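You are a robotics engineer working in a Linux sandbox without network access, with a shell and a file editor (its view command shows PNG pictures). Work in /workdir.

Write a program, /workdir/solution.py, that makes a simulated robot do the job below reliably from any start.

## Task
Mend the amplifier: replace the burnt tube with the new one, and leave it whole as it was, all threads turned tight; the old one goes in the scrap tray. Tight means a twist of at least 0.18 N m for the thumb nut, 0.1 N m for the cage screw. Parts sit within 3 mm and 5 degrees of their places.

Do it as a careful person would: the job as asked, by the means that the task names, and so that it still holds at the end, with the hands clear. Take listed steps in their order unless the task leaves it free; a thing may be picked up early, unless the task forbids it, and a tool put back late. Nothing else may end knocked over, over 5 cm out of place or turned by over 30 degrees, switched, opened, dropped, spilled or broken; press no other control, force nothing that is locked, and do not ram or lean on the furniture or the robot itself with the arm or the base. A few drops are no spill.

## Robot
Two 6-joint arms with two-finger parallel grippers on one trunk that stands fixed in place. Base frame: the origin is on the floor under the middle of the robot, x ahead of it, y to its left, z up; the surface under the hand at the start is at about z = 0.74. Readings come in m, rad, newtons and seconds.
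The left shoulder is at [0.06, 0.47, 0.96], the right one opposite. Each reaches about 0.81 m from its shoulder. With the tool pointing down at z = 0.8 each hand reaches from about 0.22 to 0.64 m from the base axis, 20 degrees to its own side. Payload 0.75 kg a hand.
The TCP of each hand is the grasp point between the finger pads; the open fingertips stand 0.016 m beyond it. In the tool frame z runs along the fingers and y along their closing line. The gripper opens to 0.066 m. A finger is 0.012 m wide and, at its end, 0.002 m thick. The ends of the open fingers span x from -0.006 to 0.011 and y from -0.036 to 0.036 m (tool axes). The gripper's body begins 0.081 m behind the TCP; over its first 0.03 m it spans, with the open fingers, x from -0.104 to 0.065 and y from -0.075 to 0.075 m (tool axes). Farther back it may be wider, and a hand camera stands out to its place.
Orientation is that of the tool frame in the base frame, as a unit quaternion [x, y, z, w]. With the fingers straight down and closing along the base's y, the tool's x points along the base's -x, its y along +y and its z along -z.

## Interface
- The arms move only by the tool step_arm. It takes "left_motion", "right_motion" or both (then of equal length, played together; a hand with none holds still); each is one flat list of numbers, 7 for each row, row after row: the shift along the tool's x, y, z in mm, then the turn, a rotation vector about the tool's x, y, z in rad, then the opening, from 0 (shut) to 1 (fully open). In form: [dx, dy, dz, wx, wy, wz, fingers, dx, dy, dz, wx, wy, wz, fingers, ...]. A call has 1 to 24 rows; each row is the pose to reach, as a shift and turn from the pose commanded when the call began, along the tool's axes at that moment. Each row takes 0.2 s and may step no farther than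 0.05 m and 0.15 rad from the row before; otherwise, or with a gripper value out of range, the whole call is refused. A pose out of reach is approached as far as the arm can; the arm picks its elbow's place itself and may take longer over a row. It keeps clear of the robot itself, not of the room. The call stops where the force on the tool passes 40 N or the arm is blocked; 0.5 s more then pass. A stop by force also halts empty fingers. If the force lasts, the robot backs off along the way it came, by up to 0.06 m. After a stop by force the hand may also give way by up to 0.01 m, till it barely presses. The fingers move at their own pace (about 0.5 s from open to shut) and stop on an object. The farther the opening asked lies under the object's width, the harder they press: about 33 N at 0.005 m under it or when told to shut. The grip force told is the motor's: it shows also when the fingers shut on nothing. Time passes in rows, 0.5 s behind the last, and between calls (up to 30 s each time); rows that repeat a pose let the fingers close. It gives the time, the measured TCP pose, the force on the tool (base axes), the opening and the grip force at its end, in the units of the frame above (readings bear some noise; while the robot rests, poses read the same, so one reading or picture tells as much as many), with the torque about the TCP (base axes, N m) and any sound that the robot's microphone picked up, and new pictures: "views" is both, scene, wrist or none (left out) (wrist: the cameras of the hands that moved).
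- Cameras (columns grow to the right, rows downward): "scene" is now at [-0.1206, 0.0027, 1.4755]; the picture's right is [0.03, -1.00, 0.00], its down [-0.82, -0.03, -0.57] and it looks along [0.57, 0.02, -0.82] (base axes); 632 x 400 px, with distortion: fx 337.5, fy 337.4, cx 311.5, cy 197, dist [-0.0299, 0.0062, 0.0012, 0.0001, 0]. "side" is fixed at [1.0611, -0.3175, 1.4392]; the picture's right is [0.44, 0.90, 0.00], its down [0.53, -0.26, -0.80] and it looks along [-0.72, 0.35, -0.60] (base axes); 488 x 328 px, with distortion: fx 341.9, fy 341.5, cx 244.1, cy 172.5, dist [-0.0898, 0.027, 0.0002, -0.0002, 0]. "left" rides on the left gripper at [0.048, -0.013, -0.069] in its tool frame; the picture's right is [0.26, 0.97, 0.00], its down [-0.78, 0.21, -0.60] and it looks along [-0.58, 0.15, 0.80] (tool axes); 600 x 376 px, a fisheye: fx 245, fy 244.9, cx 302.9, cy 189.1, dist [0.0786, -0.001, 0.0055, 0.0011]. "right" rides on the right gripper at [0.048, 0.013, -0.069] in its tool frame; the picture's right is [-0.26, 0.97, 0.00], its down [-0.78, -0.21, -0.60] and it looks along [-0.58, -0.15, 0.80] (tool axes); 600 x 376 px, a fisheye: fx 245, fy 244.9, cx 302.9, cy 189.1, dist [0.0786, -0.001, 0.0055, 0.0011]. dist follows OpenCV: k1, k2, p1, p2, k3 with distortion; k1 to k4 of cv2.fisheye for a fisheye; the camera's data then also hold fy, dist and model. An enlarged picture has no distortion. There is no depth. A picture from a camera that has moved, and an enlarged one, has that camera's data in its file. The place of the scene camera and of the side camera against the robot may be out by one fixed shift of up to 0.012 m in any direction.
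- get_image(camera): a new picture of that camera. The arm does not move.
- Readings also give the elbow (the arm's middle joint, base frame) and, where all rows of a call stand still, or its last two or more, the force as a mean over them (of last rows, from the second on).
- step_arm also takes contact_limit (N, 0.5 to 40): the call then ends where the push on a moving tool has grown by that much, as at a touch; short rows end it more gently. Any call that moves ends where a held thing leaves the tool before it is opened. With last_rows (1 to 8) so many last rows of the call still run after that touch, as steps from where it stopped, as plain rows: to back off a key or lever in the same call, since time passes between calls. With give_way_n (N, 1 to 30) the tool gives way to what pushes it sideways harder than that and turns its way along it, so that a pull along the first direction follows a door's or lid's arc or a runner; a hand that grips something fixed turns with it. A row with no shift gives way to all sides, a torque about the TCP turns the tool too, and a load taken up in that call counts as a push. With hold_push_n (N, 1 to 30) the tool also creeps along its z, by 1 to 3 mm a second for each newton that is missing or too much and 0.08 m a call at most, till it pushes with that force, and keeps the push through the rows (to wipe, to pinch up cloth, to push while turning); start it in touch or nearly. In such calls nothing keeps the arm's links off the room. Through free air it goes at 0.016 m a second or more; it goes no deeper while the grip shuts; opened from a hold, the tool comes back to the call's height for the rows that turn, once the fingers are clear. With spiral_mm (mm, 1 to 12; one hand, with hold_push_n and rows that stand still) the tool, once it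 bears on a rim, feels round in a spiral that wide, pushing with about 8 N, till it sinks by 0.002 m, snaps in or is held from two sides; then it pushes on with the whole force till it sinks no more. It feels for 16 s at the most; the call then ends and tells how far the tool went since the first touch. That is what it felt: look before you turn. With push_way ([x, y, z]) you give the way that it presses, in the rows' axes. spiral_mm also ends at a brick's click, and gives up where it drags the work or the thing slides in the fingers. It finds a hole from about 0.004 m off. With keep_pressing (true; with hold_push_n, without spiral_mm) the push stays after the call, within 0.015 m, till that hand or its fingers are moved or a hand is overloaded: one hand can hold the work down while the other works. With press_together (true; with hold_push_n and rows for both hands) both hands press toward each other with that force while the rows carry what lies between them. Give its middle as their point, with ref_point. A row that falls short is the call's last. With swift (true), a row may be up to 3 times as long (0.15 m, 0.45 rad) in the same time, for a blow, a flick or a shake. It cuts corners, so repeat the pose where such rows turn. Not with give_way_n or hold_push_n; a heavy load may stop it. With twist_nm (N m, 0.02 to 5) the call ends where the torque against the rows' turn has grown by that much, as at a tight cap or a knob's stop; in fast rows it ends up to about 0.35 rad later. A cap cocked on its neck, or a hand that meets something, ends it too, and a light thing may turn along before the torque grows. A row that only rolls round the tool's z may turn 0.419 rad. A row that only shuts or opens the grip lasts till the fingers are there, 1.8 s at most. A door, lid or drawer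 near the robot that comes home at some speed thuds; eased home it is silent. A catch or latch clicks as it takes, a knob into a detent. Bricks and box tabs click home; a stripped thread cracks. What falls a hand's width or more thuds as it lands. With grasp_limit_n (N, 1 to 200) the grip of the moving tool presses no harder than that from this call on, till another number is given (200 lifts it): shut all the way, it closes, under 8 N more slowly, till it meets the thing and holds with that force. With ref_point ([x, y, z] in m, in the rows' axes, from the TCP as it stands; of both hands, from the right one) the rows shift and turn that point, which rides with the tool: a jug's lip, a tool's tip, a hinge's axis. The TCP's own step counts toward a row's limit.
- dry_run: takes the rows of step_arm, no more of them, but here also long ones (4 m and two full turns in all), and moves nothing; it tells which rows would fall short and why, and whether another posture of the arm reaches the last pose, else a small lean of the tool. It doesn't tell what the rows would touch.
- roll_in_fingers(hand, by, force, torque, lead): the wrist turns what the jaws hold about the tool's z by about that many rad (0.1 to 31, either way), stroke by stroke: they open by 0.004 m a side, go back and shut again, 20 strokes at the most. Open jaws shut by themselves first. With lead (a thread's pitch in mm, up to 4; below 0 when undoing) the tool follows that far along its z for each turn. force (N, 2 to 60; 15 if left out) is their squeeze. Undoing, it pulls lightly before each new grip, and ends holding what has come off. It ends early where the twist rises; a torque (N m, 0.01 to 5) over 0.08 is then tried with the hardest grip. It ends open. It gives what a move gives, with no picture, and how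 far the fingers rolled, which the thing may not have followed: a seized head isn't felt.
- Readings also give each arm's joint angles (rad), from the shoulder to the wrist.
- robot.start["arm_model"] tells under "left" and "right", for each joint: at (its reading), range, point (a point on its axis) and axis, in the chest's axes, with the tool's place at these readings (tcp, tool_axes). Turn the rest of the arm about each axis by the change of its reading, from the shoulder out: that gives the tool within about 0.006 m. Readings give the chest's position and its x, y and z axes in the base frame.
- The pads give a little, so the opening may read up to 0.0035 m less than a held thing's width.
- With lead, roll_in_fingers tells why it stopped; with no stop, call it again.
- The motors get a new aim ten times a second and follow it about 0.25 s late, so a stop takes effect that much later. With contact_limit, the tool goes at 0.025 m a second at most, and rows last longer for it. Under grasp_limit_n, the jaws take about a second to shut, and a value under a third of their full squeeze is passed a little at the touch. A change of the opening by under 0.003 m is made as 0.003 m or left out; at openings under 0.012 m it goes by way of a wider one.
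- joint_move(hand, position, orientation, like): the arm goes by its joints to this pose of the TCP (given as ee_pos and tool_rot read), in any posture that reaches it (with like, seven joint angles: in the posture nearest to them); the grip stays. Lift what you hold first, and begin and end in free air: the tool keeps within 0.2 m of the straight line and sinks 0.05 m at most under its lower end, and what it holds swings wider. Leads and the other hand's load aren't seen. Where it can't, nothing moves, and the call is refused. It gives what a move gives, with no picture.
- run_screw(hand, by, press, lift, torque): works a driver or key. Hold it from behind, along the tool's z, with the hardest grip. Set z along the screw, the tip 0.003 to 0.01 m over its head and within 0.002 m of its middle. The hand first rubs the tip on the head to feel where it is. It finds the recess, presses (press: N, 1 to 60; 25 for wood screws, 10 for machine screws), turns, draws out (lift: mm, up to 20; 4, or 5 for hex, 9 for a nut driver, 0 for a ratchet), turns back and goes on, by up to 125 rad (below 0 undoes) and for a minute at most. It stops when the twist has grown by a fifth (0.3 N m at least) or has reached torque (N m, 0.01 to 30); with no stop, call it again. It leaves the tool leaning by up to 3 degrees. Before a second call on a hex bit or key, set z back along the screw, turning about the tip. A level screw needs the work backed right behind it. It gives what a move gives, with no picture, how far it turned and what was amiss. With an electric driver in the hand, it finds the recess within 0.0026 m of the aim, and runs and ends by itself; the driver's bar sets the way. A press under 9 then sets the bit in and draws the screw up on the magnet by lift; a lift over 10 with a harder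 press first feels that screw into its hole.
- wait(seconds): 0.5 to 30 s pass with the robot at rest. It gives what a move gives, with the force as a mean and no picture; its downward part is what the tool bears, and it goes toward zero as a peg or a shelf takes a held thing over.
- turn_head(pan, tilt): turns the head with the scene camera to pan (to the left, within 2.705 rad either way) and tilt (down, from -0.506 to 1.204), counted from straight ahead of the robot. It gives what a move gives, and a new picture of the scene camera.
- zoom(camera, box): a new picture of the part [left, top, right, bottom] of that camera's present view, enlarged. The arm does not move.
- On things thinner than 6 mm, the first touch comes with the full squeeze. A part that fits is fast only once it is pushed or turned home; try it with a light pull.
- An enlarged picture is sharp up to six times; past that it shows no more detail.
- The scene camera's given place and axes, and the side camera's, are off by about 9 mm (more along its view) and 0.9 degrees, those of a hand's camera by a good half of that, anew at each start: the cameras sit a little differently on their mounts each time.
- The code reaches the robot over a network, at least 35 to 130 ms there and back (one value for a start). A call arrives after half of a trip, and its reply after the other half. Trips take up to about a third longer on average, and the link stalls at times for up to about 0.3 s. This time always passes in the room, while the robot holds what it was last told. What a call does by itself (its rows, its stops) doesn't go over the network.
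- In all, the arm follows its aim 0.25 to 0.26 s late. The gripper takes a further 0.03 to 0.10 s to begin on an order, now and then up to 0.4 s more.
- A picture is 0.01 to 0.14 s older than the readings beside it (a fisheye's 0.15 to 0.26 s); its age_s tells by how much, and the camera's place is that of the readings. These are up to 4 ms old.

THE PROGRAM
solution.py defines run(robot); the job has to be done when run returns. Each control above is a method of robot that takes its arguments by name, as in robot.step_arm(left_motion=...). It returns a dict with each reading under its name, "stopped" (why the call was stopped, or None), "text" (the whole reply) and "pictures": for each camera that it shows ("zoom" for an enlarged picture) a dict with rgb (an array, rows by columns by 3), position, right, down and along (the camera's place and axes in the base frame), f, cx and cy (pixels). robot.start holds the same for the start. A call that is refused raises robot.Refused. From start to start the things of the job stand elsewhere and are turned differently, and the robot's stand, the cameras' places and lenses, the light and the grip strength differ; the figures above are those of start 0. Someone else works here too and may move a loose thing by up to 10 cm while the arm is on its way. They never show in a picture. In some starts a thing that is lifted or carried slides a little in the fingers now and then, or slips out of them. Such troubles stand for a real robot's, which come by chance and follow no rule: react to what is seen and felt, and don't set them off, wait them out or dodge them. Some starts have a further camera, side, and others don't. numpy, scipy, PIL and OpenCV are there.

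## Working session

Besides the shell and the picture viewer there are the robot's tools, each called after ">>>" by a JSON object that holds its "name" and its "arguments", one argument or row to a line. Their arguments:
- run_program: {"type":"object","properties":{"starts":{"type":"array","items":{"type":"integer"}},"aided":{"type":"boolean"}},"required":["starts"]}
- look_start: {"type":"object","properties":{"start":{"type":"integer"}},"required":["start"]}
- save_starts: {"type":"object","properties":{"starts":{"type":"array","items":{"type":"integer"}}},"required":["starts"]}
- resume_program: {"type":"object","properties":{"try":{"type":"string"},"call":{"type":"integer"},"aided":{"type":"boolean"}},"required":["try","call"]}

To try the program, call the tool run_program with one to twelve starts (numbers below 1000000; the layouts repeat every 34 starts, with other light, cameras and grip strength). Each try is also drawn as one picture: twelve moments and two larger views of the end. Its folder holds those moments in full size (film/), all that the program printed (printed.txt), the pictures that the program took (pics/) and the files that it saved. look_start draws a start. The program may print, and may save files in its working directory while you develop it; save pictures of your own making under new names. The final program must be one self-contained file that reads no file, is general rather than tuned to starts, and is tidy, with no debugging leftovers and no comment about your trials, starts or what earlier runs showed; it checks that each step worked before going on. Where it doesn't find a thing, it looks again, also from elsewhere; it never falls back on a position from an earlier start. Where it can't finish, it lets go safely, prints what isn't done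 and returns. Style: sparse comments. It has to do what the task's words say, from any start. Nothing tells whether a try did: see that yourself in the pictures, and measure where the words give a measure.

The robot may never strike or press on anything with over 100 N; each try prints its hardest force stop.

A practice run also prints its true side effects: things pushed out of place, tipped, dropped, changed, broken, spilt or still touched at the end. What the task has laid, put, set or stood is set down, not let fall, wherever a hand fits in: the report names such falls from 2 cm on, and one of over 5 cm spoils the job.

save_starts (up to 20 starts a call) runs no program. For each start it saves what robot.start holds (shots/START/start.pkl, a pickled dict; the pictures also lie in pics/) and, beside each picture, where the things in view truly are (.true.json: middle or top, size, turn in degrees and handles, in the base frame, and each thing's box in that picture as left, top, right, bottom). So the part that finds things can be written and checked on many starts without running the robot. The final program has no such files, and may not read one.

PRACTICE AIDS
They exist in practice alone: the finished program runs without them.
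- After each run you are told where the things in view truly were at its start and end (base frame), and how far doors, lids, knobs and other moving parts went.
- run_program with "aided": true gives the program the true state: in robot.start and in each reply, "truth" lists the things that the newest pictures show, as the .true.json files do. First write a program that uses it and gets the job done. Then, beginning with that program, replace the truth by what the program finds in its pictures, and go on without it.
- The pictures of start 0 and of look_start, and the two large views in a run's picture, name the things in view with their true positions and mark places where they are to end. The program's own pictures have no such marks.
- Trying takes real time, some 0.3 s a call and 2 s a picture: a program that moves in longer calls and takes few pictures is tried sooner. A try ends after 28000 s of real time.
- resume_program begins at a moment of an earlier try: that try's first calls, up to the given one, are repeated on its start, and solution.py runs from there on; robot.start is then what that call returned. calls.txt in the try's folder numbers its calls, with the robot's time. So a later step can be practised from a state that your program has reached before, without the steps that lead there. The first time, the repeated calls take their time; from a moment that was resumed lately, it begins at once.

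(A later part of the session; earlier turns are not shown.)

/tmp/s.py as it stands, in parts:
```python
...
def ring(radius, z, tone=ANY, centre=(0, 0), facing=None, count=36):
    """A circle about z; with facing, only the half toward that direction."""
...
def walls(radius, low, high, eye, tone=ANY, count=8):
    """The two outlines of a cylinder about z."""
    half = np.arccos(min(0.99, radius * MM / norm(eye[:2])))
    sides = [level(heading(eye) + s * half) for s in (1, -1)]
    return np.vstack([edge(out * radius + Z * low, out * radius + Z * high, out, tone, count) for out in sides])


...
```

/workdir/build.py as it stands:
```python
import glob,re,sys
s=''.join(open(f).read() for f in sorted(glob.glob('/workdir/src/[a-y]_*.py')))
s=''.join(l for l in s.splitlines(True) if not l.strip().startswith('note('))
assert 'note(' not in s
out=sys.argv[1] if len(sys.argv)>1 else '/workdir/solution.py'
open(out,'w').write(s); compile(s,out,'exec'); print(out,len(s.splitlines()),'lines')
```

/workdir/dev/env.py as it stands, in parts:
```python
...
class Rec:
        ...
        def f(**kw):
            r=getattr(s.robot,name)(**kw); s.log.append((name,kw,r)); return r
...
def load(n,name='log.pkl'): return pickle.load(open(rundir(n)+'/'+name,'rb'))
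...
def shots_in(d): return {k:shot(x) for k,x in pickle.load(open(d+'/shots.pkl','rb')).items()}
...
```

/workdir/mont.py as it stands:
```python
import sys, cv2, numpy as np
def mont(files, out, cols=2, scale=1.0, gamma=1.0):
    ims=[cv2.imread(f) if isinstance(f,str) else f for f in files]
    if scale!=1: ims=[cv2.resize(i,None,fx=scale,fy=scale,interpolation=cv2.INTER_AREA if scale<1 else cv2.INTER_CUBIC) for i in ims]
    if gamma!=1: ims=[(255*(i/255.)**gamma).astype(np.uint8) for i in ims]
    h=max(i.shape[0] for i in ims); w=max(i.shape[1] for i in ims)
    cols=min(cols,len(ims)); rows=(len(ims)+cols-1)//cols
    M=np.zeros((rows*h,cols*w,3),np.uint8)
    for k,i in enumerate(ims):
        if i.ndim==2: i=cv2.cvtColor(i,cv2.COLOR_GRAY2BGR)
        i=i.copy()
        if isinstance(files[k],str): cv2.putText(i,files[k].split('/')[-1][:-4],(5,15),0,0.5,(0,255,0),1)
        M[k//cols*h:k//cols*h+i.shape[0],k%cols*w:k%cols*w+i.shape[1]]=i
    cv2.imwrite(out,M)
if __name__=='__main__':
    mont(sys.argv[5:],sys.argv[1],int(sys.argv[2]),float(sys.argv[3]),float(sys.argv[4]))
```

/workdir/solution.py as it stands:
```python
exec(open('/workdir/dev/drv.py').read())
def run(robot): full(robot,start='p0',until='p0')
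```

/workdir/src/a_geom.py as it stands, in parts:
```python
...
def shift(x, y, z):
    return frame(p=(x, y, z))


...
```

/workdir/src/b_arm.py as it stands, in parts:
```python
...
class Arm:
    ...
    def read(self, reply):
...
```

```bash
cd /workdir && cat > /tmp/t8.py <<'E'
exec(open('/workdir/dev/env.py').read())
def mk(r):
    def sh(eye):
        parts=[]
        for post in POSTS:
            rows=np.vstack([ring(r,-2,YELLOW,facing=-eye),ring(r,-2,facing=eye),ring(2.2,-2,DARK,count=16),walls(r,-40,-5,eye-post[:3,3],YELLOW,10)])
            parts.append(rows+np.pad(post[:3,3],(0,9)))
        return np.vstack(parts)
    return sh
for d in sys.argv[1:]:
    F=[f for f in pickle.load(open(d+'/fits.pkl','rb')) if f['name']=='posts_shape']; S=shots_in(d); f=F[0]; v=S[f['views'][0]]
    for r in (6,6.3,6.6,7):
        out=[]
        for dx,dy in ((0,0),(.003,-.002),(-.004,.003),(.008,.008)):
            g=shift(dx,dy,0)@f['guess']
            fits=[fit(mk(r),g,[v],(reach,reach,0),(0,0,reach/3),0.4) for reach in (2,6,15)]
            seen,merit=fits[int(np.argmax([m-0.02*k for k,(_,m) in enumerate(fits)]))]
            out.append((round(merit,2),np.round(np.concatenate([(seen@p-f['guess']@p)[:2,3] for p in POSTS])*1000,1).tolist()))
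        print(r,out)
E
python /tmp/t8.py runs/091_start589 runs/092_start582
```

```text
6 [(0.72, [-1.1, -0.1, -0.8, -0.1]), (0.72, [-1.1, -0.1, -0.8, -0.1]), (0.71, [-1.4, 0.0, -1.2, 0.0]), (0.72, [-1.2, -0.1, -0.9, -0.1])]
6.3 [(0.73, [-1.2, -0.2, -0.9, -0.2]), (0.73, [-1.1, -0.2, -0.8, -0.2]), (0.71, [-1.5, -0.0, -1.3, -0.0]), (0.73, [-1.2, -0.1, -0.8, -0.1])]
6.6 [(0.73, [-1.1, -0.3, -1.0, -0.3]), (0.7, [-1.3, -0.3, -0.8, -0.3]), (0.71, [-1.6, 0.0, -1.2, 0.0]), (0.73, [-1.2, -0.2, -1.0, -0.2])]
7 [(0.68, [-1.1, -0.4, -0.9, -0.4]), (0.65, [0.1, -0.5, -0.7, -0.5]), (0.68, [-1.5, -0.0, -1.2, -0.0]), (0.68, [-1.4, -0.2, -1.1, -0.2])]
6 [(0.74, [-0.6, -0.6, -0.5, -0.5]), (0.73, [-0.4, -0.7, -0.3, -0.5]), (0.74, [-0.7, -0.7, -0.5, -0.5]), (0.74, [-0.6, -0.6, -0.5, -0.5])]
6.3 [(0.75, [-0.3, -0.5, -0.3, -0.5]), (0.74, [-0.1, -0.6, -0.2, -0.7]), (0.75, [-0.5, -0.7, -0.4, -0.6]), (0.75, [-0.3, -0.5, -0.3, -0.5])]
6.6 [(0.76, [-0.3, -0.4, -0.3, -0.4]), (0.73, [0.2, -0.6, 0.1, -0.7]), (0.75, [-0.2, -0.4, -0.4, -0.6]), (0.76, [-0.3, -0.4, -0.3, -0.3])]
7 [(0.76, [0.1, -0.3, -0.2, -0.5]), (0.74, [0.3, -0.5, 0.2, -0.7]), (0.75, [0.1, -0.4, -0.2, -0.7]), (0.75, [0.1, -0.4, -0.2, -0.7])]
```

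```bash
cd /workdir && cp dev/sol_dev.py solution.py && cat solution.py && python build.py /tmp/tidy.py && python /tmp/lint.py 2>&1 | tail -5
```

```text
exec(open('/workdir/dev/drv.py').read())
def run(robot): full(robot)
/tmp/tidy.py 2328 lines
unused def run
unused top set()
undefined {'full'}
self attrs undefined set()
long lines 0 40
```

>>> {"name": "run_program", "arguments": {
  "starts": [595,596,597,599,605,609,616,620,623,626,627,630]
}}

```text
start 595: the program ran to its end; ended at 1799 s after 1024 calls; force stops 0; side effects: none; picture: runs/093_start595/film.png
truly, at the start (base frame, m): tube retainer bar middle [0.409, 0.034, 0.879], turned -90.0 degrees; tube cage middle [0.409, 0.01, 0.873], turned -90.0 degrees; rectifier tube middle [0.409, -0.056, 0.838], turned -90.0 degrees; tube middle [0.409, -0.002, 0.842], turned -90.0 degrees; tube middle [0.379, -0.359, 0.755], turned -6.0 degrees; thumb nut middle [0.409, 0.034, 0.893], turned -90.0 degrees; cage screw middle [0.409, 0.118, 0.916], turned -90.0 degrees; cage screw middle [0.409, -0.098, 0.916], turned -90.0 degrees; burnt tube middle [0.409, 0.07, 0.842], turned -90.0 degrees; scrap top [0.507, -0.367, 0.744], turned -100.0 degrees; cross screwdriver middle [0.438, -0.215, 0.755], turned -15.0 degrees; tube power amplifier middle [0.445, 0.01, 0.829], turned -90.0 degrees; scrap tray middle [0.507, -0.367, 0.756], turned -100.0 degrees; leaflet middle [0.727, -0.079, 0.873], turned -92.0 degrees
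truly, at the end (base frame, m): tube retainer bar middle [0.408, 0.034, 0.879], turned -90.0 degrees; tube cage middle [0.409, 0.01, 0.873], turned -90.0 degrees; rectifier tube middle [0.409, -0.056, 0.838], turned -90.0 degrees; tube middle [0.409, -0.002, 0.842], turned -90.0 degrees; tube middle [0.409, 0.07, 0.842], turned -90.0 degrees; thumb nut middle [0.409, 0.034, 0.893], turned -13.0 degrees; cage screw middle [0.409, 0.118, 0.916], turned 19.0 degrees; cage screw middle [0.409, -0.098, 0.916], turned 17.0 degrees; burnt tube middle [0.503, -0.367, 0.76], turned -131.0 degrees; scrap top [0.507, -0.367, 0.744], turned -100.0 degrees; cross screwdriver middle [0.438, -0.215, 0.755], turned -15.0 degrees; scrap tray middle [0.507, -0.367, 0.756], turned -100.0 degrees
['d1@1022'] t=1799 n=1024 real=2161 cpu=76

start 596: the program ran to its end; ended at 1598 s after 882 calls; force stops 0; side effects: none; picture: runs/093_start596/film.png
truly, at the start (base frame, m): tube retainer bar middle [0.359, -0.016, 0.879], turned -90.0 degrees; tube cage middle [0.359, -0.04, 0.873], turned -90.0 degrees; rectifier tube middle [0.359, -0.106, 0.838], turned -90.0 degrees; tube middle [0.359, -0.052, 0.842], turned -90.0 degrees; tube middle [0.336, -0.348, 0.755], turned 165.0 degrees; thumb nut middle [0.359, -0.016, 0.893], turned -90.0 degrees; cage screw middle [0.359, 0.068, 0.916], turned -90.0 degrees; cage screw middle [0.359, -0.148, 0.916], turned -90.0 degrees; burnt tube middle [0.359, 0.02, 0.842], turned -90.0 degrees; scrap top [0.47, -0.396, 0.744], turned -77.0 degrees; tube power amplifier middle [0.395, -0.04, 0.829], turned -90.0 degrees; cross screwdriver middle [0.418, -0.268, 0.755], turned -4.0 degrees
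truly, at the end (base frame, m): tube retainer bar middle [0.359, -0.016, 0.879], turned -90.0 degrees; tube cage middle [0.359, -0.039, 0.873], turned -90.0 degrees; rectifier tube middle [0.359, -0.106, 0.838], turned -90.0 degrees; tube middle [0.359, -0.052, 0.842], turned -90.0 degrees; tube middle [0.359, 0.02, 0.842], turned -90.0 degrees; thumb nut middle [0.359, -0.016, 0.893], turned -15.0 degrees; cage screw middle [0.359, 0.068, 0.916], turned 36.0 degrees; cage screw middle [0.359, -0.148, 0.916], turned 32.0 degrees; burnt tube middle [0.467, -0.395, 0.76], turned 159.0 degrees; scrap top [0.47, -0.396, 0.744], turned -77.0 degrees; cross screwdriver middle [0.418, -0.268, 0.755], turned -4.0 degrees; scrap tray middle [0.47, -0.396, 0.756], turned -77.0 degrees; tube power amplifier middle [0.395, -0.04, 0.829], turned -90.0 degrees
put the retainer bar back: the fingers did not get hold
   at call 426 ('Trouble', ['bar_on:586', 'put_over_stud:392', 'obtain:266', 'fetch:345', 'grasp:198'])
['d1@880'] t=1598 n=882 real=1910 cpu=79

start 597: the program ran to its end; ended at 1424 s after 757 calls; force stops 0; side effects: none; picture: runs/093_start597/film.png
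truly, at the start (base frame, m): tube retainer bar middle [0.409, 0.034, 0.879], turned -90.0 degrees; tube cage middle [0.409, 0.01, 0.873], turned -90.0 degrees; rectifier tube middle [0.409, -0.056, 0.838], turned -90.0 degrees; tube middle [0.409, -0.002, 0.842], turned -90.0 degrees; tube middle [0.358, -0.361, 0.755], turned 5.0 degrees; thumb nut middle [0.409, 0.034, 0.893], turned -90.0 degrees; cage screw middle [0.409, 0.118, 0.916], turned -90.0 degrees; cage screw middle [0.409, -0.098, 0.916], turned -90.0 degrees; burnt tube middle [0.409, 0.07, 0.842], turned -90.0 degrees; scrap top [0.469, -0.36, 0.744], turned -92.0 degrees; tube power amplifier middle [0.445, 0.01, 0.829], turned -90.0 degrees; cross screwdriver middle [0.445, -0.214, 0.755], turned 4.0 degrees; scrap tray middle [0.469, -0.36, 0.756], turned -92.0 degrees
truly, at the end (base frame, m): tube retainer bar middle [0.409, 0.034, 0.879], turned -90.0 degrees; tube cage middle [0.409, 0.01, 0.873], turned -90.0 degrees; rectifier tube middle [0.409, -0.056, 0.838], turned -90.0 degrees; tube middle [0.409, -0.002, 0.842], turned -90.0 degrees; tube middle [0.409, 0.07, 0.842], turned -90.0 degrees; thumb nut middle [0.409, 0.034, 0.893], turned 13.0 degrees; cage screw middle [0.409, 0.118, 0.916], turned 43.0 degrees; cage screw middle [0.409, -0.098, 0.916], turned 23.0 degrees; burnt tube middle [0.465, -0.363, 0.76], turned 175.0 degrees; scrap top [0.469, -0.36, 0.744], turned -92.0 degrees; scrap tray middle [0.469, -0.36, 0.756], turned -92.0 degrees; cross screwdriver middle [0.445, -0.214, 0.755], turned 4.0 degrees
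['d1@755'] t=1424 n=757 real=1788 cpu=70

start 599: the program ran to its end; ended at 1333 s after 725 calls; force stops 0; side effects: none; picture: runs/093_start599/film.png
truly, at the start (base frame, m): tube retainer bar middle [0.359, 0.084, 0.879], turned -90.0 degrees; tube cage middle [0.359, 0.06, 0.873], turned -90.0 degrees; rectifier tube middle [0.359, -0.006, 0.838], turned -90.0 degrees; tube middle [0.359, 0.048, 0.842], turned -90.0 degrees; tube middle [0.298, -0.224, 0.758], turned -5.0 degrees; thumb nut middle [0.359, 0.084, 0.893], turned -90.0 degrees; cage screw middle [0.359, 0.168, 0.916], turned -90.0 degrees; cage screw middle [0.359, -0.048, 0.916], turned -90.0 degrees; burnt tube middle [0.359, 0.12, 0.842], turned -90.0 degrees; scrap top [0.416, -0.297, 0.744], turned -94.0 degrees; cross screwdriver middle [0.471, -0.171, 0.755], turned 18.0 degrees; tube power amplifier middle [0.395, 0.06, 0.829], turned -90.0 degrees; scrap tray middle [0.416, -0.297, 0.756], turned -94.0 degrees
truly, at the end (base frame, m): tube retainer bar middle [0.359, 0.085, 0.879], turned -90.0 degrees; tube cage middle [0.359, 0.06, 0.873], turned -90.0 degrees; rectifier tube middle [0.359, -0.006, 0.838], turned -90.0 degrees; tube middle [0.359, 0.048, 0.842], turned -90.0 degrees; tube middle [0.359, 0.12, 0.842], turned -92.0 degrees; thumb nut middle [0.359, 0.084, 0.893], turned -8.0 degrees; cage screw middle [0.359, 0.168, 0.916], turned 39.0 degrees; cage screw middle [0.359, -0.048, 0.916], turned 24.0 degrees; burnt tube middle [0.418, -0.296, 0.759], turned 107.0 degrees; scrap top [0.416, -0.297, 0.744], turned -94.0 degrees; scrap tray middle [0.416, -0.297, 0.756], turned -94.0 degrees; cross screwdriver middle [0.471, -0.171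, 0.755], turned 18.0 degrees; medium diffuser block middle [0.53, -0.585, 0.778], turned 95.0 degrees; tube power amplifier middle [0.395, 0.06, 0.829], turned -90.0 degrees
['d1@723'] t=1333 n=725 real=1638 cpu=67

start 605: the program ran to its end; ended at 1590 s after 881 calls; force stops 0; side effects: none; picture: runs/093_start605/film.png
truly, at the start (base frame, m): tube retainer bar middle [0.359, 0.084, 0.879], turned -90.0 degrees; tube cage middle [0.359, 0.06, 0.873], turned -90.0 degrees; rectifier tube middle [0.359, -0.006, 0.838], turned -90.0 degrees; tube middle [0.359, 0.048, 0.842], turned -90.0 degrees; tube middle [0.226, -0.018, 0.755], turned 40.0 degrees; thumb nut middle [0.359, 0.084, 0.893], turned -90.0 degrees; cage screw middle [0.359, 0.168, 0.916], turned -90.0 degrees; cage screw middle [0.359, -0.048, 0.916], turned -90.0 degrees; burnt tube middle [0.359, 0.12, 0.842], turned -90.0 degrees; scrap top [0.405, -0.283, 0.744], turned 161.0 degrees; tube power amplifier middle [0.395, 0.06, 0.829], turned -90.0 degrees; cross screwdriver middle [0.419, -0.137, 0.755], turned 8.0 degrees; scrap tray middle [0.405, -0.283, 0.756], turned 161.0 degrees; leaflet middle [0.681, -0.017, 0.873], turned -80.0 degrees
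truly, at the end (base frame, m): tube retainer bar middle [0.396, 0.278, 0.746], turned 0.0 degrees; tube cage middle [0.454, 0.429, 0.817], turned 0.0 degrees; rectifier tube middle [0.359, -0.006, 0.838], turned -90.0 degrees; tube middle [0.359, 0.048, 0.842], turned -90.0 degrees; tube middle [0.244, 0.195, 0.756], turned 106.0 degrees; thumb nut middle [0.26, 0.278, 0.748], turned 34.0 degrees; cage screw middle [0.346, 0.429, 0.86], turned 138.0 degrees; burnt tube middle [0.403, -0.289, 0.759], turned -41.0 degrees; scrap top [0.405, -0.283, 0.744], turned 161.0 degrees; scrap tray middle [0.405, -0.283, 0.756], turned 161.0 degrees; cross screwdriver middle [0.419, -0.137, 0.755], turned 8.0 degrees; medium diffuser block middle [0.53, -0.585, 0.778], turned 95.0 degrees; tube power amplifier middle [0.395, 0.06, 0.829], turned -90.0 degrees
plug the new tube in: something has slipped out of the right hand
   at call 340 ('Lost', ['fit_new:943', 'pick_tube:815', 'lay_down:699', 'bring_down:688', 'travel:303', 'go:292', 'drive:281', 'play:366'])
plug the new tube in: the tube is not in sight
   at call 510 ('Trouble', ['fit_new:943', 'pick_tube:813', 'locate_tube:766'])
plug the new tube in: the fingers did not get hold
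   at call 644 ('Trouble', ['fit_new:943', 'pick_tube:813', 'take_up:800', 'grasp:198'])
plug the new tube in: something is in the way of the fingers
   at call 717 ('Trouble', ['fit_new:943', 'pick_tube:813', 'take_up:800', 'grasp:192'])
plug the new tube in: the tube is not in sight
   at call 879 ('Trouble', ['fit_new:943', 'pick_tube:813', 'locate_tube:766'])
GAVE UP at new
['p2@316'] t=1590 n=881 real=1773 cpu=217

start 609: the program ran to its end; ended at 690 s after 243 calls; force stops 0; side effects: pa nut is still touched; picture: runs/093_start609/film.png
truly, at the start (base frame, m): tube retainer bar middle [0.336, 0.172, 0.879], turned -45.0 degrees; tube cage middle [0.353, 0.155, 0.873], turned -45.0 degrees; rectifier tube middle [0.4, 0.108, 0.838], turned -45.0 degrees; tube middle [0.361, 0.146, 0.842], turned -45.0 degrees; tube middle [0.385, -0.03, 0.755], turned -86.0 degrees; thumb nut middle [0.336, 0.172, 0.893], turned -45.0 degrees; cage screw middle [0.276, 0.231, 0.916], turned -45.0 degrees; cage screw middle [0.429, 0.078, 0.916], turned -45.0 degrees; burnt tube middle [0.31, 0.197, 0.842], turned -45.0 degrees; scrap top [0.613, -0.096, 0.744], turned 130.0 degrees; tube power amplifier middle [0.378, 0.18, 0.829], turned -45.0 degrees; cross screwdriver middle [0.562, 0.045, 0.755], turned 43.0 degrees; leaflet middle [0.588, 0.344, 0.873], turned -41.0 degrees
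truly, at the end (base frame, m): tube retainer bar middle [0.336, 0.172, 0.879], turned -45.0 degrees; tube cage middle [0.344, 0.587, 0.817], turned 45.0 degrees; rectifier tube middle [0.4, 0.108, 0.838], turned -45.0 degrees; tube middle [0.361, 0.146, 0.842], turned -45.0 degrees; tube middle [0.385, -0.03, 0.755], turned -86.0 degrees; thumb nut middle [0.303, 0.383, 1.048], turned 82.0 degrees; cage screw middle [0.268, 0.51, 0.86], turned 179.0 degrees; cage screw middle [0.42, 0.663, 0.86], turned 180.0 degrees; burnt tube middle [0.31, 0.197, 0.842], turned -45.0 degrees; scrap top [0.613, -0.096, 0.744], turned 130.0 degrees; tube power amplifier middle [0.378, 0.18, 0.829], turned -45.0 degrees; leaflet middle [0.588, 0.344, 0.873], turned -41.0 degrees
take the thumb nut off: there is no room for the thumb nut
   at call 230 ('Trouble', ['take_off:259', 'park:225', 'parking:183'])
take the thumb nut off: there is no room for the thumb nut
   at call 232 ('Trouble', ['take_off:259', 'park:225', 'parking:183'])
take the thumb nut off: there is no room for the thumb nut
   at call 234 ('Trouble', ['take_off:259', 'park:225', 'parking:183'])
take the thumb nut off: there is no room for the thumb nut
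   at call 235 ('Trouble', ['take_off:259', 'park:225', 'parking:183'])
take the thumb nut off: there is no room for the thumb nut
   at call 236 ('Trouble', ['take_off:259', 'park:225', 'parking:183'])
GAVE UP at nutoff
empty: there is no room for the thumb nut
   at call 237 ('Trouble', ['empty_hands:995', 'park:225', 'parking:183'])
empty: there is no room for the thumb nut
   at call 238 ('Trouble', ['empty_hands:995', 'park:225', 'parking:183'])
empty: there is no room for the thumb nut
   at call 239 ('Trouble', ['empty_hands:995', 'park:225', 'parking:183'])
empty: there is no room for the thumb nut
   at call 240 ('Trouble', ['empty_hands:995', 'park:225', 'parking:183'])
empty: there is no room for the thumb nut
   at call 241 ('Trouble', ['empty_hands:995', 'park:225', 'parking:183'])
['p0@187'] t=690 n=243 real=1155 cpu=252

start 616: the program ran to its end; ended at 1253 s after 701 calls; force stops 0; side effects: none; picture: runs/093_start616/film.png
truly, at the start (base frame, m): tube retainer bar middle [0.336, 0.172, 0.879], turned -45.0 degrees; tube cage middle [0.353, 0.155, 0.873], turned -45.0 degrees; rectifier tube middle [0.4, 0.108, 0.838], turned -45.0 degrees; tube middle [0.361, 0.146, 0.842], turned -45.0 degrees; tube middle [0.339, 0.005, 0.755], turned 88.0 degrees; thumb nut middle [0.336, 0.172, 0.893], turned -45.0 degrees; cage screw middle [0.276, 0.231, 0.916], turned -45.0 degrees; burnt tube middle [0.31, 0.197, 0.842], turned -45.0 degrees; scrap top [0.609, -0.059, 0.744], turned -55.0 degrees; tube power amplifier middle [0.378, 0.18, 0.829], turned -45.0 degrees; cross screwdriver middle [0.525, 0.034, 0.755], turned 48.0 degrees; scrap tray middle [0.609, -0.059, 0.756], turned -55.0 degrees
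truly, at the end (base frame, m): tube retainer bar middle [0.336, 0.172, 0.879], turned -46.0 degrees; tube cage middle [0.353, 0.154, 0.873], turned -45.0 degrees; rectifier tube middle [0.399, 0.108, 0.838], turned -45.0 degrees; tube middle [0.361, 0.146, 0.842], turned -45.0 degrees; tube middle [0.31, 0.197, 0.842], turned -45.0 degrees; thumb nut middle [0.336, 0.172, 0.893], turned 49.0 degrees; cage screw middle [0.276, 0.231, 0.916], turned 69.0 degrees; cage screw middle [0.429, 0.078, 0.916], turned 84.0 degrees; burnt tube middle [0.599, -0.072, 0.759], turned 93.0 degrees; scrap top [0.609, -0.059, 0.744], turned -55.0 degrees; tube power amplifier middle [0.378, 0.18, 0.829], turned -45.0 degrees; leaflet middle [0.655, 0.282, 0.873], turned -35.0 degrees
['d1@699'] t=1253 n=701 real=1611 cpu=70

start 620: the program ran to its end; ended at 1318 s after 770 calls; force stops 0; side effects: none; picture: runs/093_start620/film.png
truly, at the start (base frame, m): tube retainer bar middle [0.409, 0.134, 0.879], turned -90.0 degrees; tube cage middle [0.409, 0.11, 0.873], turned -90.0 degrees; rectifier tube middle [0.409, 0.044, 0.838], turned -90.0 degrees; tube middle [0.409, 0.098, 0.842], turned -90.0 degrees; tube middle [0.345, -0.164, 0.755], turned -1.0 degrees; thumb nut middle [0.409, 0.134, 0.893], turned -90.0 degrees; cage screw middle [0.409, 0.218, 0.916], turned -90.0 degrees; cage screw middle [0.409, 0.002, 0.916], turned -90.0 degrees; burnt tube middle [0.409, 0.17, 0.842], turned -90.0 degrees; scrap top [0.488, -0.255, 0.744], turned -84.0 degrees; cross screwdriver middle [0.44, -0.093, 0.755], turned 3.0 degrees; tube power amplifier middle [0.445, 0.11, 0.829], turned -90.0 degrees; scrap tray middle [0.488, -0.255, 0.756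], turned -84.0 degrees
truly, at the end (base frame, m): tube retainer bar middle [0.409, 0.135, 0.879], turned -90.0 degrees; tube cage middle [0.409, 0.11, 0.873], turned -90.0 degrees; rectifier tube middle [0.409, 0.044, 0.838], turned -90.0 degrees; tube middle [0.409, 0.098, 0.842], turned -90.0 degrees; tube middle [0.409, 0.17, 0.842], turned -90.0 degrees; thumb nut middle [0.409, 0.134, 0.893], turned 0.0 degrees; cage screw middle [0.409, 0.218, 0.916], turned 28.0 degrees; cage screw middle [0.409, 0.002, 0.916], turned 2.0 degrees; burnt tube middle [0.485, -0.257, 0.76], turned -131.0 degrees; scrap top [0.488, -0.255, 0.744], turned -84.0 degrees; scrap tray middle [0.488, -0.255, 0.756], turned -84.0 degrees; tube power amplifier middle [0.445, 0.11, 0.829], turned -90.0 degrees; medium diffuser block middle [0.58, -0.535, 0.778], turned 95.0 degrees; cross screwdriver middle [0.44, -0.093, 0.755], turned 3.0 degrees
['d1@768'] t=1318 n=770 real=1651 cpu=78

start 623: the program ran to its end; ended at 2164 s after 1398 calls; force stops 0; side effects: none; picture: runs/093_start623/film.png
truly, at the start (base frame, m): tube retainer bar middle [0.409, -0.016, 0.879], turned -90.0 degrees; tube cage middle [0.409, -0.04, 0.873], turned -90.0 degrees; rectifier tube middle [0.409, -0.106, 0.838], turned -90.0 degrees; tube middle [0.409, -0.052, 0.842], turned -90.0 degrees; tube middle [0.284, -0.078, 0.755], turned 104.0 degrees; thumb nut middle [0.409, -0.016, 0.893], turned -90.0 degrees; cage screw middle [0.409, 0.068, 0.916], turned -90.0 degrees; cage screw middle [0.409, -0.148, 0.916], turned -90.0 degrees; burnt tube middle [0.409, 0.02, 0.842], turned -90.0 degrees; scrap top [0.414, -0.411, 0.744], turned -58.0 degrees; cross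 screwdriver middle [0.46, -0.255, 0.755], turned 0.0 degrees; scrap tray middle [0.414, -0.411, 0.756], turned -58.0 degrees; tube power amplifier middle [0.445, -0.04, 0.829], turned -90.0 degrees
truly, at the end (base frame, m): tube retainer bar middle [0.408, -0.016, 0.879], turned -90.0 degrees; tube cage middle [0.409, -0.04, 0.873], turned -90.0 degrees; rectifier tube middle [0.409, -0.106, 0.838], turned -90.0 degrees; tube middle [0.409, -0.052, 0.842], turned -90.0 degrees; tube middle [0.409, 0.02, 0.842], turned -91.0 degrees; thumb nut middle [0.409, -0.016, 0.893], turned -18.0 degrees; cage screw middle [0.445, 0.06, 0.922], turned 44.0 degrees; cage screw middle [0.411, -0.147, 0.922], turned -105.0 degrees; burnt tube middle [0.408, -0.409, 0.759], turned 144.0 degrees; scrap top [0.414, -0.411, 0.744], turned -58.0 degrees; scrap tray middle [0.414, -0.411, 0.756], turned -58.0 degrees; cross screwdriver middle [0.46, -0.255, 0.755], turned 0.0 degrees
put the retainer bar back: something has slipped out of the left hand
   at call 451 ('Lost', ['bar_on:586', 'put_over_stud:393', 'travel:303', 'go:292', 'drive:281', 'play:366'])
put the cage back: something has slipped out of the left hand
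   at call 621 ('Lost', ['cage_on:522', 'go:292', 'drive:281', 'play:366'])
tighten the left cage screw: a cage screw does not stand in its hole
   at call 903 ('Trouble', ['do_screw:142', 'thread_of:129'])
tighten the left cage screw: a cage screw does not stand in its hole
   at call 1033 ('Trouble', ['do_screw:142', 'thread_of:129'])
tighten the left cage screw: the fingers do not get hold of a threaded part
   at call 1181 ('Trouble', ['do_screw:143', 'do_up:110', 'turn:79', 'take:74'])
tighten the left cage screw: a cage screw does not stand in its hole
   at call 1316 ('Trouble', ['do_screw:142', 'thread_of:129'])
tighten the left cage screw: the fingers do not get hold of a threaded part
   at call 1395 ('Trouble', ['do_screw:143', 'do_up:110', 'turn:79', 'take:74'])
GAVE UP at d0
['cageon@769'] t=2164 n=1398 real=2270 cpu=94

start 626: the program ran to its end; ended at 1463 s after 825 calls; force stops 0; side effects: none; picture: runs/093_start626/film.png
truly, at the start (base frame, m): tube retainer bar middle [0.459, 0.084, 0.879], turned -90.0 degrees; tube cage middle [0.459, 0.06, 0.873], turned -90.0 degrees; rectifier tube middle [0.459, -0.006, 0.838], turned -90.0 degrees; tube middle [0.459, 0.048, 0.842], turned -90.0 degrees; tube middle [0.388, -0.091, 0.755], turned 53.0 degrees; thumb nut middle [0.459, 0.084, 0.893], turned -90.0 degrees; cage screw middle [0.459, 0.168, 0.916], turned -90.0 degrees; cage screw middle [0.459, -0.048, 0.916], turned -90.0 degrees; burnt tube middle [0.459, 0.12, 0.842], turned -90.0 degrees; scrap top [0.575, -0.272, 0.744], turned -108.0 degrees; tube power amplifier middle [0.495, 0.06, 0.829], turned -90.0 degrees; cross screwdriver middle [0.529, -0.148, 0.755], turned 0.0 degrees; leaflet middle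 [0.714, 0.128, 0.873], turned -93.0 degrees
truly, at the end (base frame, m): tube retainer bar middle [0.459, 0.083, 0.879], turned -90.0 degrees; tube cage middle [0.459, 0.06, 0.873], turned -90.0 degrees; rectifier tube middle [0.459, -0.006, 0.838], turned -90.0 degrees; tube middle [0.459, 0.048, 0.842], turned -90.0 degrees; tube middle [0.459, 0.12, 0.842], turned -91.0 degrees; thumb nut middle [0.459, 0.084, 0.893], turned 0.0 degrees; cage screw middle [0.459, 0.168, 0.916], turned 12.0 degrees; cage screw middle [0.459, -0.048, 0.916], turned 24.0 degrees; burnt tube middle [0.57, -0.27, 0.759], turned 93.0 degrees; scrap top [0.575, -0.272, 0.744], turned -108.0 degrees; scrap tray middle [0.575, -0.272, 0.756], turned -108.0 degrees; cross screwdriver middle [0.529, -0.148, 0.755], turned 0.0 degrees
put the retainer bar back: something is in the way of the fingers
   at call 384 ('Trouble', ['bar_on:586', 'put_over_stud:392', 'obtain:266', 'fetch:345', 'grasp:192'])
['d1@823'] t=1463 n=825 real=1832 cpu=69

start 627: the program ran to its end; ended at 1544 s after 849 calls; force stops 0; side effects: none; picture: runs/093_start627/film.png
truly, at the start (base frame, m): tube retainer bar middle [0.459, 0.134, 0.879], turned -90.0 degrees; tube cage middle [0.459, 0.11, 0.873], turned -90.0 degrees; rectifier tube middle [0.459, 0.044, 0.838], turned -90.0 degrees; tube middle [0.459, 0.098, 0.842], turned -90.0 degrees; tube middle [0.34, -0.2, 0.789], turned -90.0 degrees; thumb nut middle [0.459, 0.134, 0.893], turned -90.0 degrees; cage screw middle [0.459, 0.218, 0.916], turned -90.0 degrees; cage screw middle [0.459, 0.002, 0.916], turned -90.0 degrees; burnt tube middle [0.459, 0.17, 0.842], turned -90.0 degrees; scrap top [0.525, -0.256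, 0.744], turned -147.0 degrees; tube power amplifier middle [0.495, 0.11, 0.829], turned -90.0 degrees; cross screwdriver middle [0.516, -0.078, 0.755], turned -6.0 degrees; scrap tray middle [0.525, -0.256, 0.756], turned -147.0 degrees
truly, at the end (base frame, m): tube retainer bar middle [0.459, 0.133, 0.879], turned -90.0 degrees; tube cage middle [0.459, 0.11, 0.873], turned -90.0 degrees; rectifier tube middle [0.459, 0.044, 0.838], turned -90.0 degrees; tube middle [0.459, 0.098, 0.842], turned -90.0 degrees; tube middle [0.459, 0.17, 0.842], turned -91.0 degrees; thumb nut middle [0.459, 0.134, 0.893], turned -3.0 degrees; cage screw middle [0.459, 0.218, 0.916], turned 36.0 degrees; cage screw middle [0.459, 0.002, 0.916], turned 38.0 degrees; burnt tube middle [0.526, -0.252, 0.76], turned 44.0 degrees; scrap top [0.525, -0.256, 0.744], turned -147.0 degrees; scrap tray middle [0.525, -0.256, 0.756], turned -147.0 degrees; tube power amplifier middle [0.495, 0.11, 0.829], turned -90.0 degrees
['d1@847'] t=1544 n=849 real=1953 cpu=82

start 630: the program ran to its end; ended at 1394 s after 747 calls; force stops 0; side effects: none; picture: runs/093_start630/film.png
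truly, at the start (base frame, m): tube retainer bar middle [0.359, -0.016, 0.879], turned -90.0 degrees; tube cage middle [0.359, -0.04, 0.873], turned -90.0 degrees; rectifier tube middle [0.359, -0.106, 0.838], turned -90.0 degrees; tube middle [0.359, -0.052, 0.842], turned -90.0 degrees; tube middle [0.336, -0.348, 0.755], turned 165.0 degrees; thumb nut middle [0.359, -0.016, 0.893], turned -90.0 degrees; cage screw middle [0.359, 0.068, 0.916], turned -90.0 degrees; cage screw middle [0.359, -0.148, 0.916], turned -90.0 degrees; burnt tube middle [0.359, 0.02, 0.842], turned -90.0 degrees; scrap top [0.47, -0.396, 0.744], turned -77.0 degrees; tube power amplifier middle [0.395, -0.04, 0.829], turned -90.0 degrees; cross screwdriver middle [0.418, -0.268, 0.755], turned -4.0 degrees; scrap tray middle [0.47, -0.396, 0.756], turned -77.0 degrees
truly, at the end (base frame, m): tube retainer bar middle [0.36, -0.017, 0.879], turned -90.0 degrees; tube cage middle [0.359, -0.04, 0.873], turned -90.0 degrees; rectifier tube middle [0.359, -0.106, 0.838], turned -90.0 degrees; tube middle [0.359, -0.052, 0.842], turned -90.0 degrees; tube middle [0.359, 0.02, 0.842], turned -88.0 degrees; thumb nut middle [0.359, -0.016, 0.893], turned -19.0 degrees; cage screw middle [0.359, 0.068, 0.916], turned 39.0 degrees; cage screw middle [0.359, -0.148, 0.916], turned 40.0 degrees; burnt tube middle [0.466, -0.396, 0.76], turned 152.0 degrees; scrap top [0.47, -0.396, 0.744], turned -77.0 degrees; cross screwdriver middle [0.418, -0.268, 0.755], turned -4.0 degrees; scrap tray middle [0.47, -0.396, 0.756], turned -77.0 degrees; tube power amplifier middle [0.395, -0.04, 0.829], turned -90.0 degrees
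['d1@745'] t=1394 n=747 real=1710 cpu=70
```

```bash
cd /workdir && for d in runs/093_*; do echo $d; grep '^# posts' $d/log.txt | cut -c9- | tr '\n' '|'; echo; done
```

```text
runs/093_start595
0.75 [[-1.02, -0.08], [-0.83, -0.08]]|0.75 [[0.0, -0.0], [0.0, 0.0]]|0.75 [[0.0, -0.0], [0.0, 0.0]]|0.75 [[0.0, -0.0], [0.0, 0.0]]|0.76 [[0.0, -0.0], [0.0, 0.0]]|
runs/093_start596
0.78 [[-0.91, 0.11], [-0.65, 0.11]]|0.78 [[0.0, 0.0], [0.0, 0.0]]|0.78 [[0.0, 0.0], [0.0, 0.0]]|0.78 [[0.0, 0.0], [0.0, 0.0]]|0.78 [[0.0, 0.0], [0.0, 0.0]]|
runs/093_start597
0.74 [[-0.93, 0.17], [-0.83, 0.17]]|0.74 [[0.0, 0.0], [0.0, -0.0]]|0.74 [[0.0, 0.0], [0.0, -0.0]]|0.74 [[0.0, 0.0], [0.0, -0.0]]|0.74 [[0.0, 0.0], [0.0, -0.0]]|
runs/093_start599
0.76 [[-0.63, 0.01], [-0.83, 0.01]]|0.76 [[0.0, 0.0], [0.0, -0.0]]|0.76 [[0.0, 0.0], [0.0, -0.0]]|0.76 [[0.0, 0.0], [0.0, -0.0]]|0.76 [[0.0, 0.0], [0.0, -0.0]]|
runs/093_start605
0.74 [[-1.05, 0.02], [-1.07, 0.02]]|0.74 [[0.0, 0.0], [0.0, 0.0]]|0.74 [[0.0, 0.0], [0.0, 0.0]]|
runs/093_start609
0.71 [[-1.22, -0.94], [-0.65, -0.37]]|
runs/093_start616
0.76 [[-0.51, -0.29], [-0.37, -0.14]]|0.76 [[-0.07, -0.08], [-0.01, -0.01]]|0.75 [[-0.06, -0.07], [0.0, -0.01]]|0.76 [[-0.07, -0.11], [0.01, -0.02]]|0.76 [[-0.17, -0.12], [-0.08, -0.02]]|
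runs/093_start620
0.75 [[-0.51, -0.22], [-0.63, -0.22]]|0.75 [[-0.0, 0.0], [-0.0, -0.0]]|0.75 [[-0.0, 0.0], [-0.0, -0.0]]|0.75 [[-0.24, 0.01], [-0.01, 0.01]]|0.75 [[-0.17, 0.1], [-0.06, 0.1]]|
runs/093_start623
0.73 [[-1.28, 0.01], [-1.1, 0.01]]|0.73 [[0.0, -0.0], [0.0, 0.0]]|0.73 [[0.0, -0.0], [0.0, 0.0]]|0.73 [[0.0, -0.0], [0.0, 0.0]]|0.73 [[0.0, -0.0], [0.0, 0.0]]|
runs/093_start626
0.72 [[-0.85, -0.07], [-0.8, -0.07]]|0.72 [[0.0, 0.0], [0.0, -0.0]]|0.72 [[0.0, 0.0], [0.0, -0.0]]|0.72 [[0.0, 0.0], [0.0, -0.0]]|0.73 [[0.0, 0.0], [0.0, -0.0]]|
runs/093_start627
0.76 [[-0.8, -0.2], [-0.76, -0.2]]|0.76 [[0.0, 0.0], [0.0, -0.0]]|0.76 [[0.0, 0.0], [0.0, -0.0]]|0.76 [[0.0, 0.0], [0.0, -0.0]]|0.77 [[0.0, 0.0], [0.0, -0.0]]|
runs/093_start630
0.74 [[-1.09, -0.1], [-0.79, -0.1]]|0.75 [[-0.26, -0.03], [-0.06, -0.03]]|0.74 [[-0.23, 0.04], [0.01, 0.04]]|0.74 [[-0.23, 0.05], [0.03, 0.05]]|0.74 [[0.0, 0.0], [0.0, 0.0]]|
```

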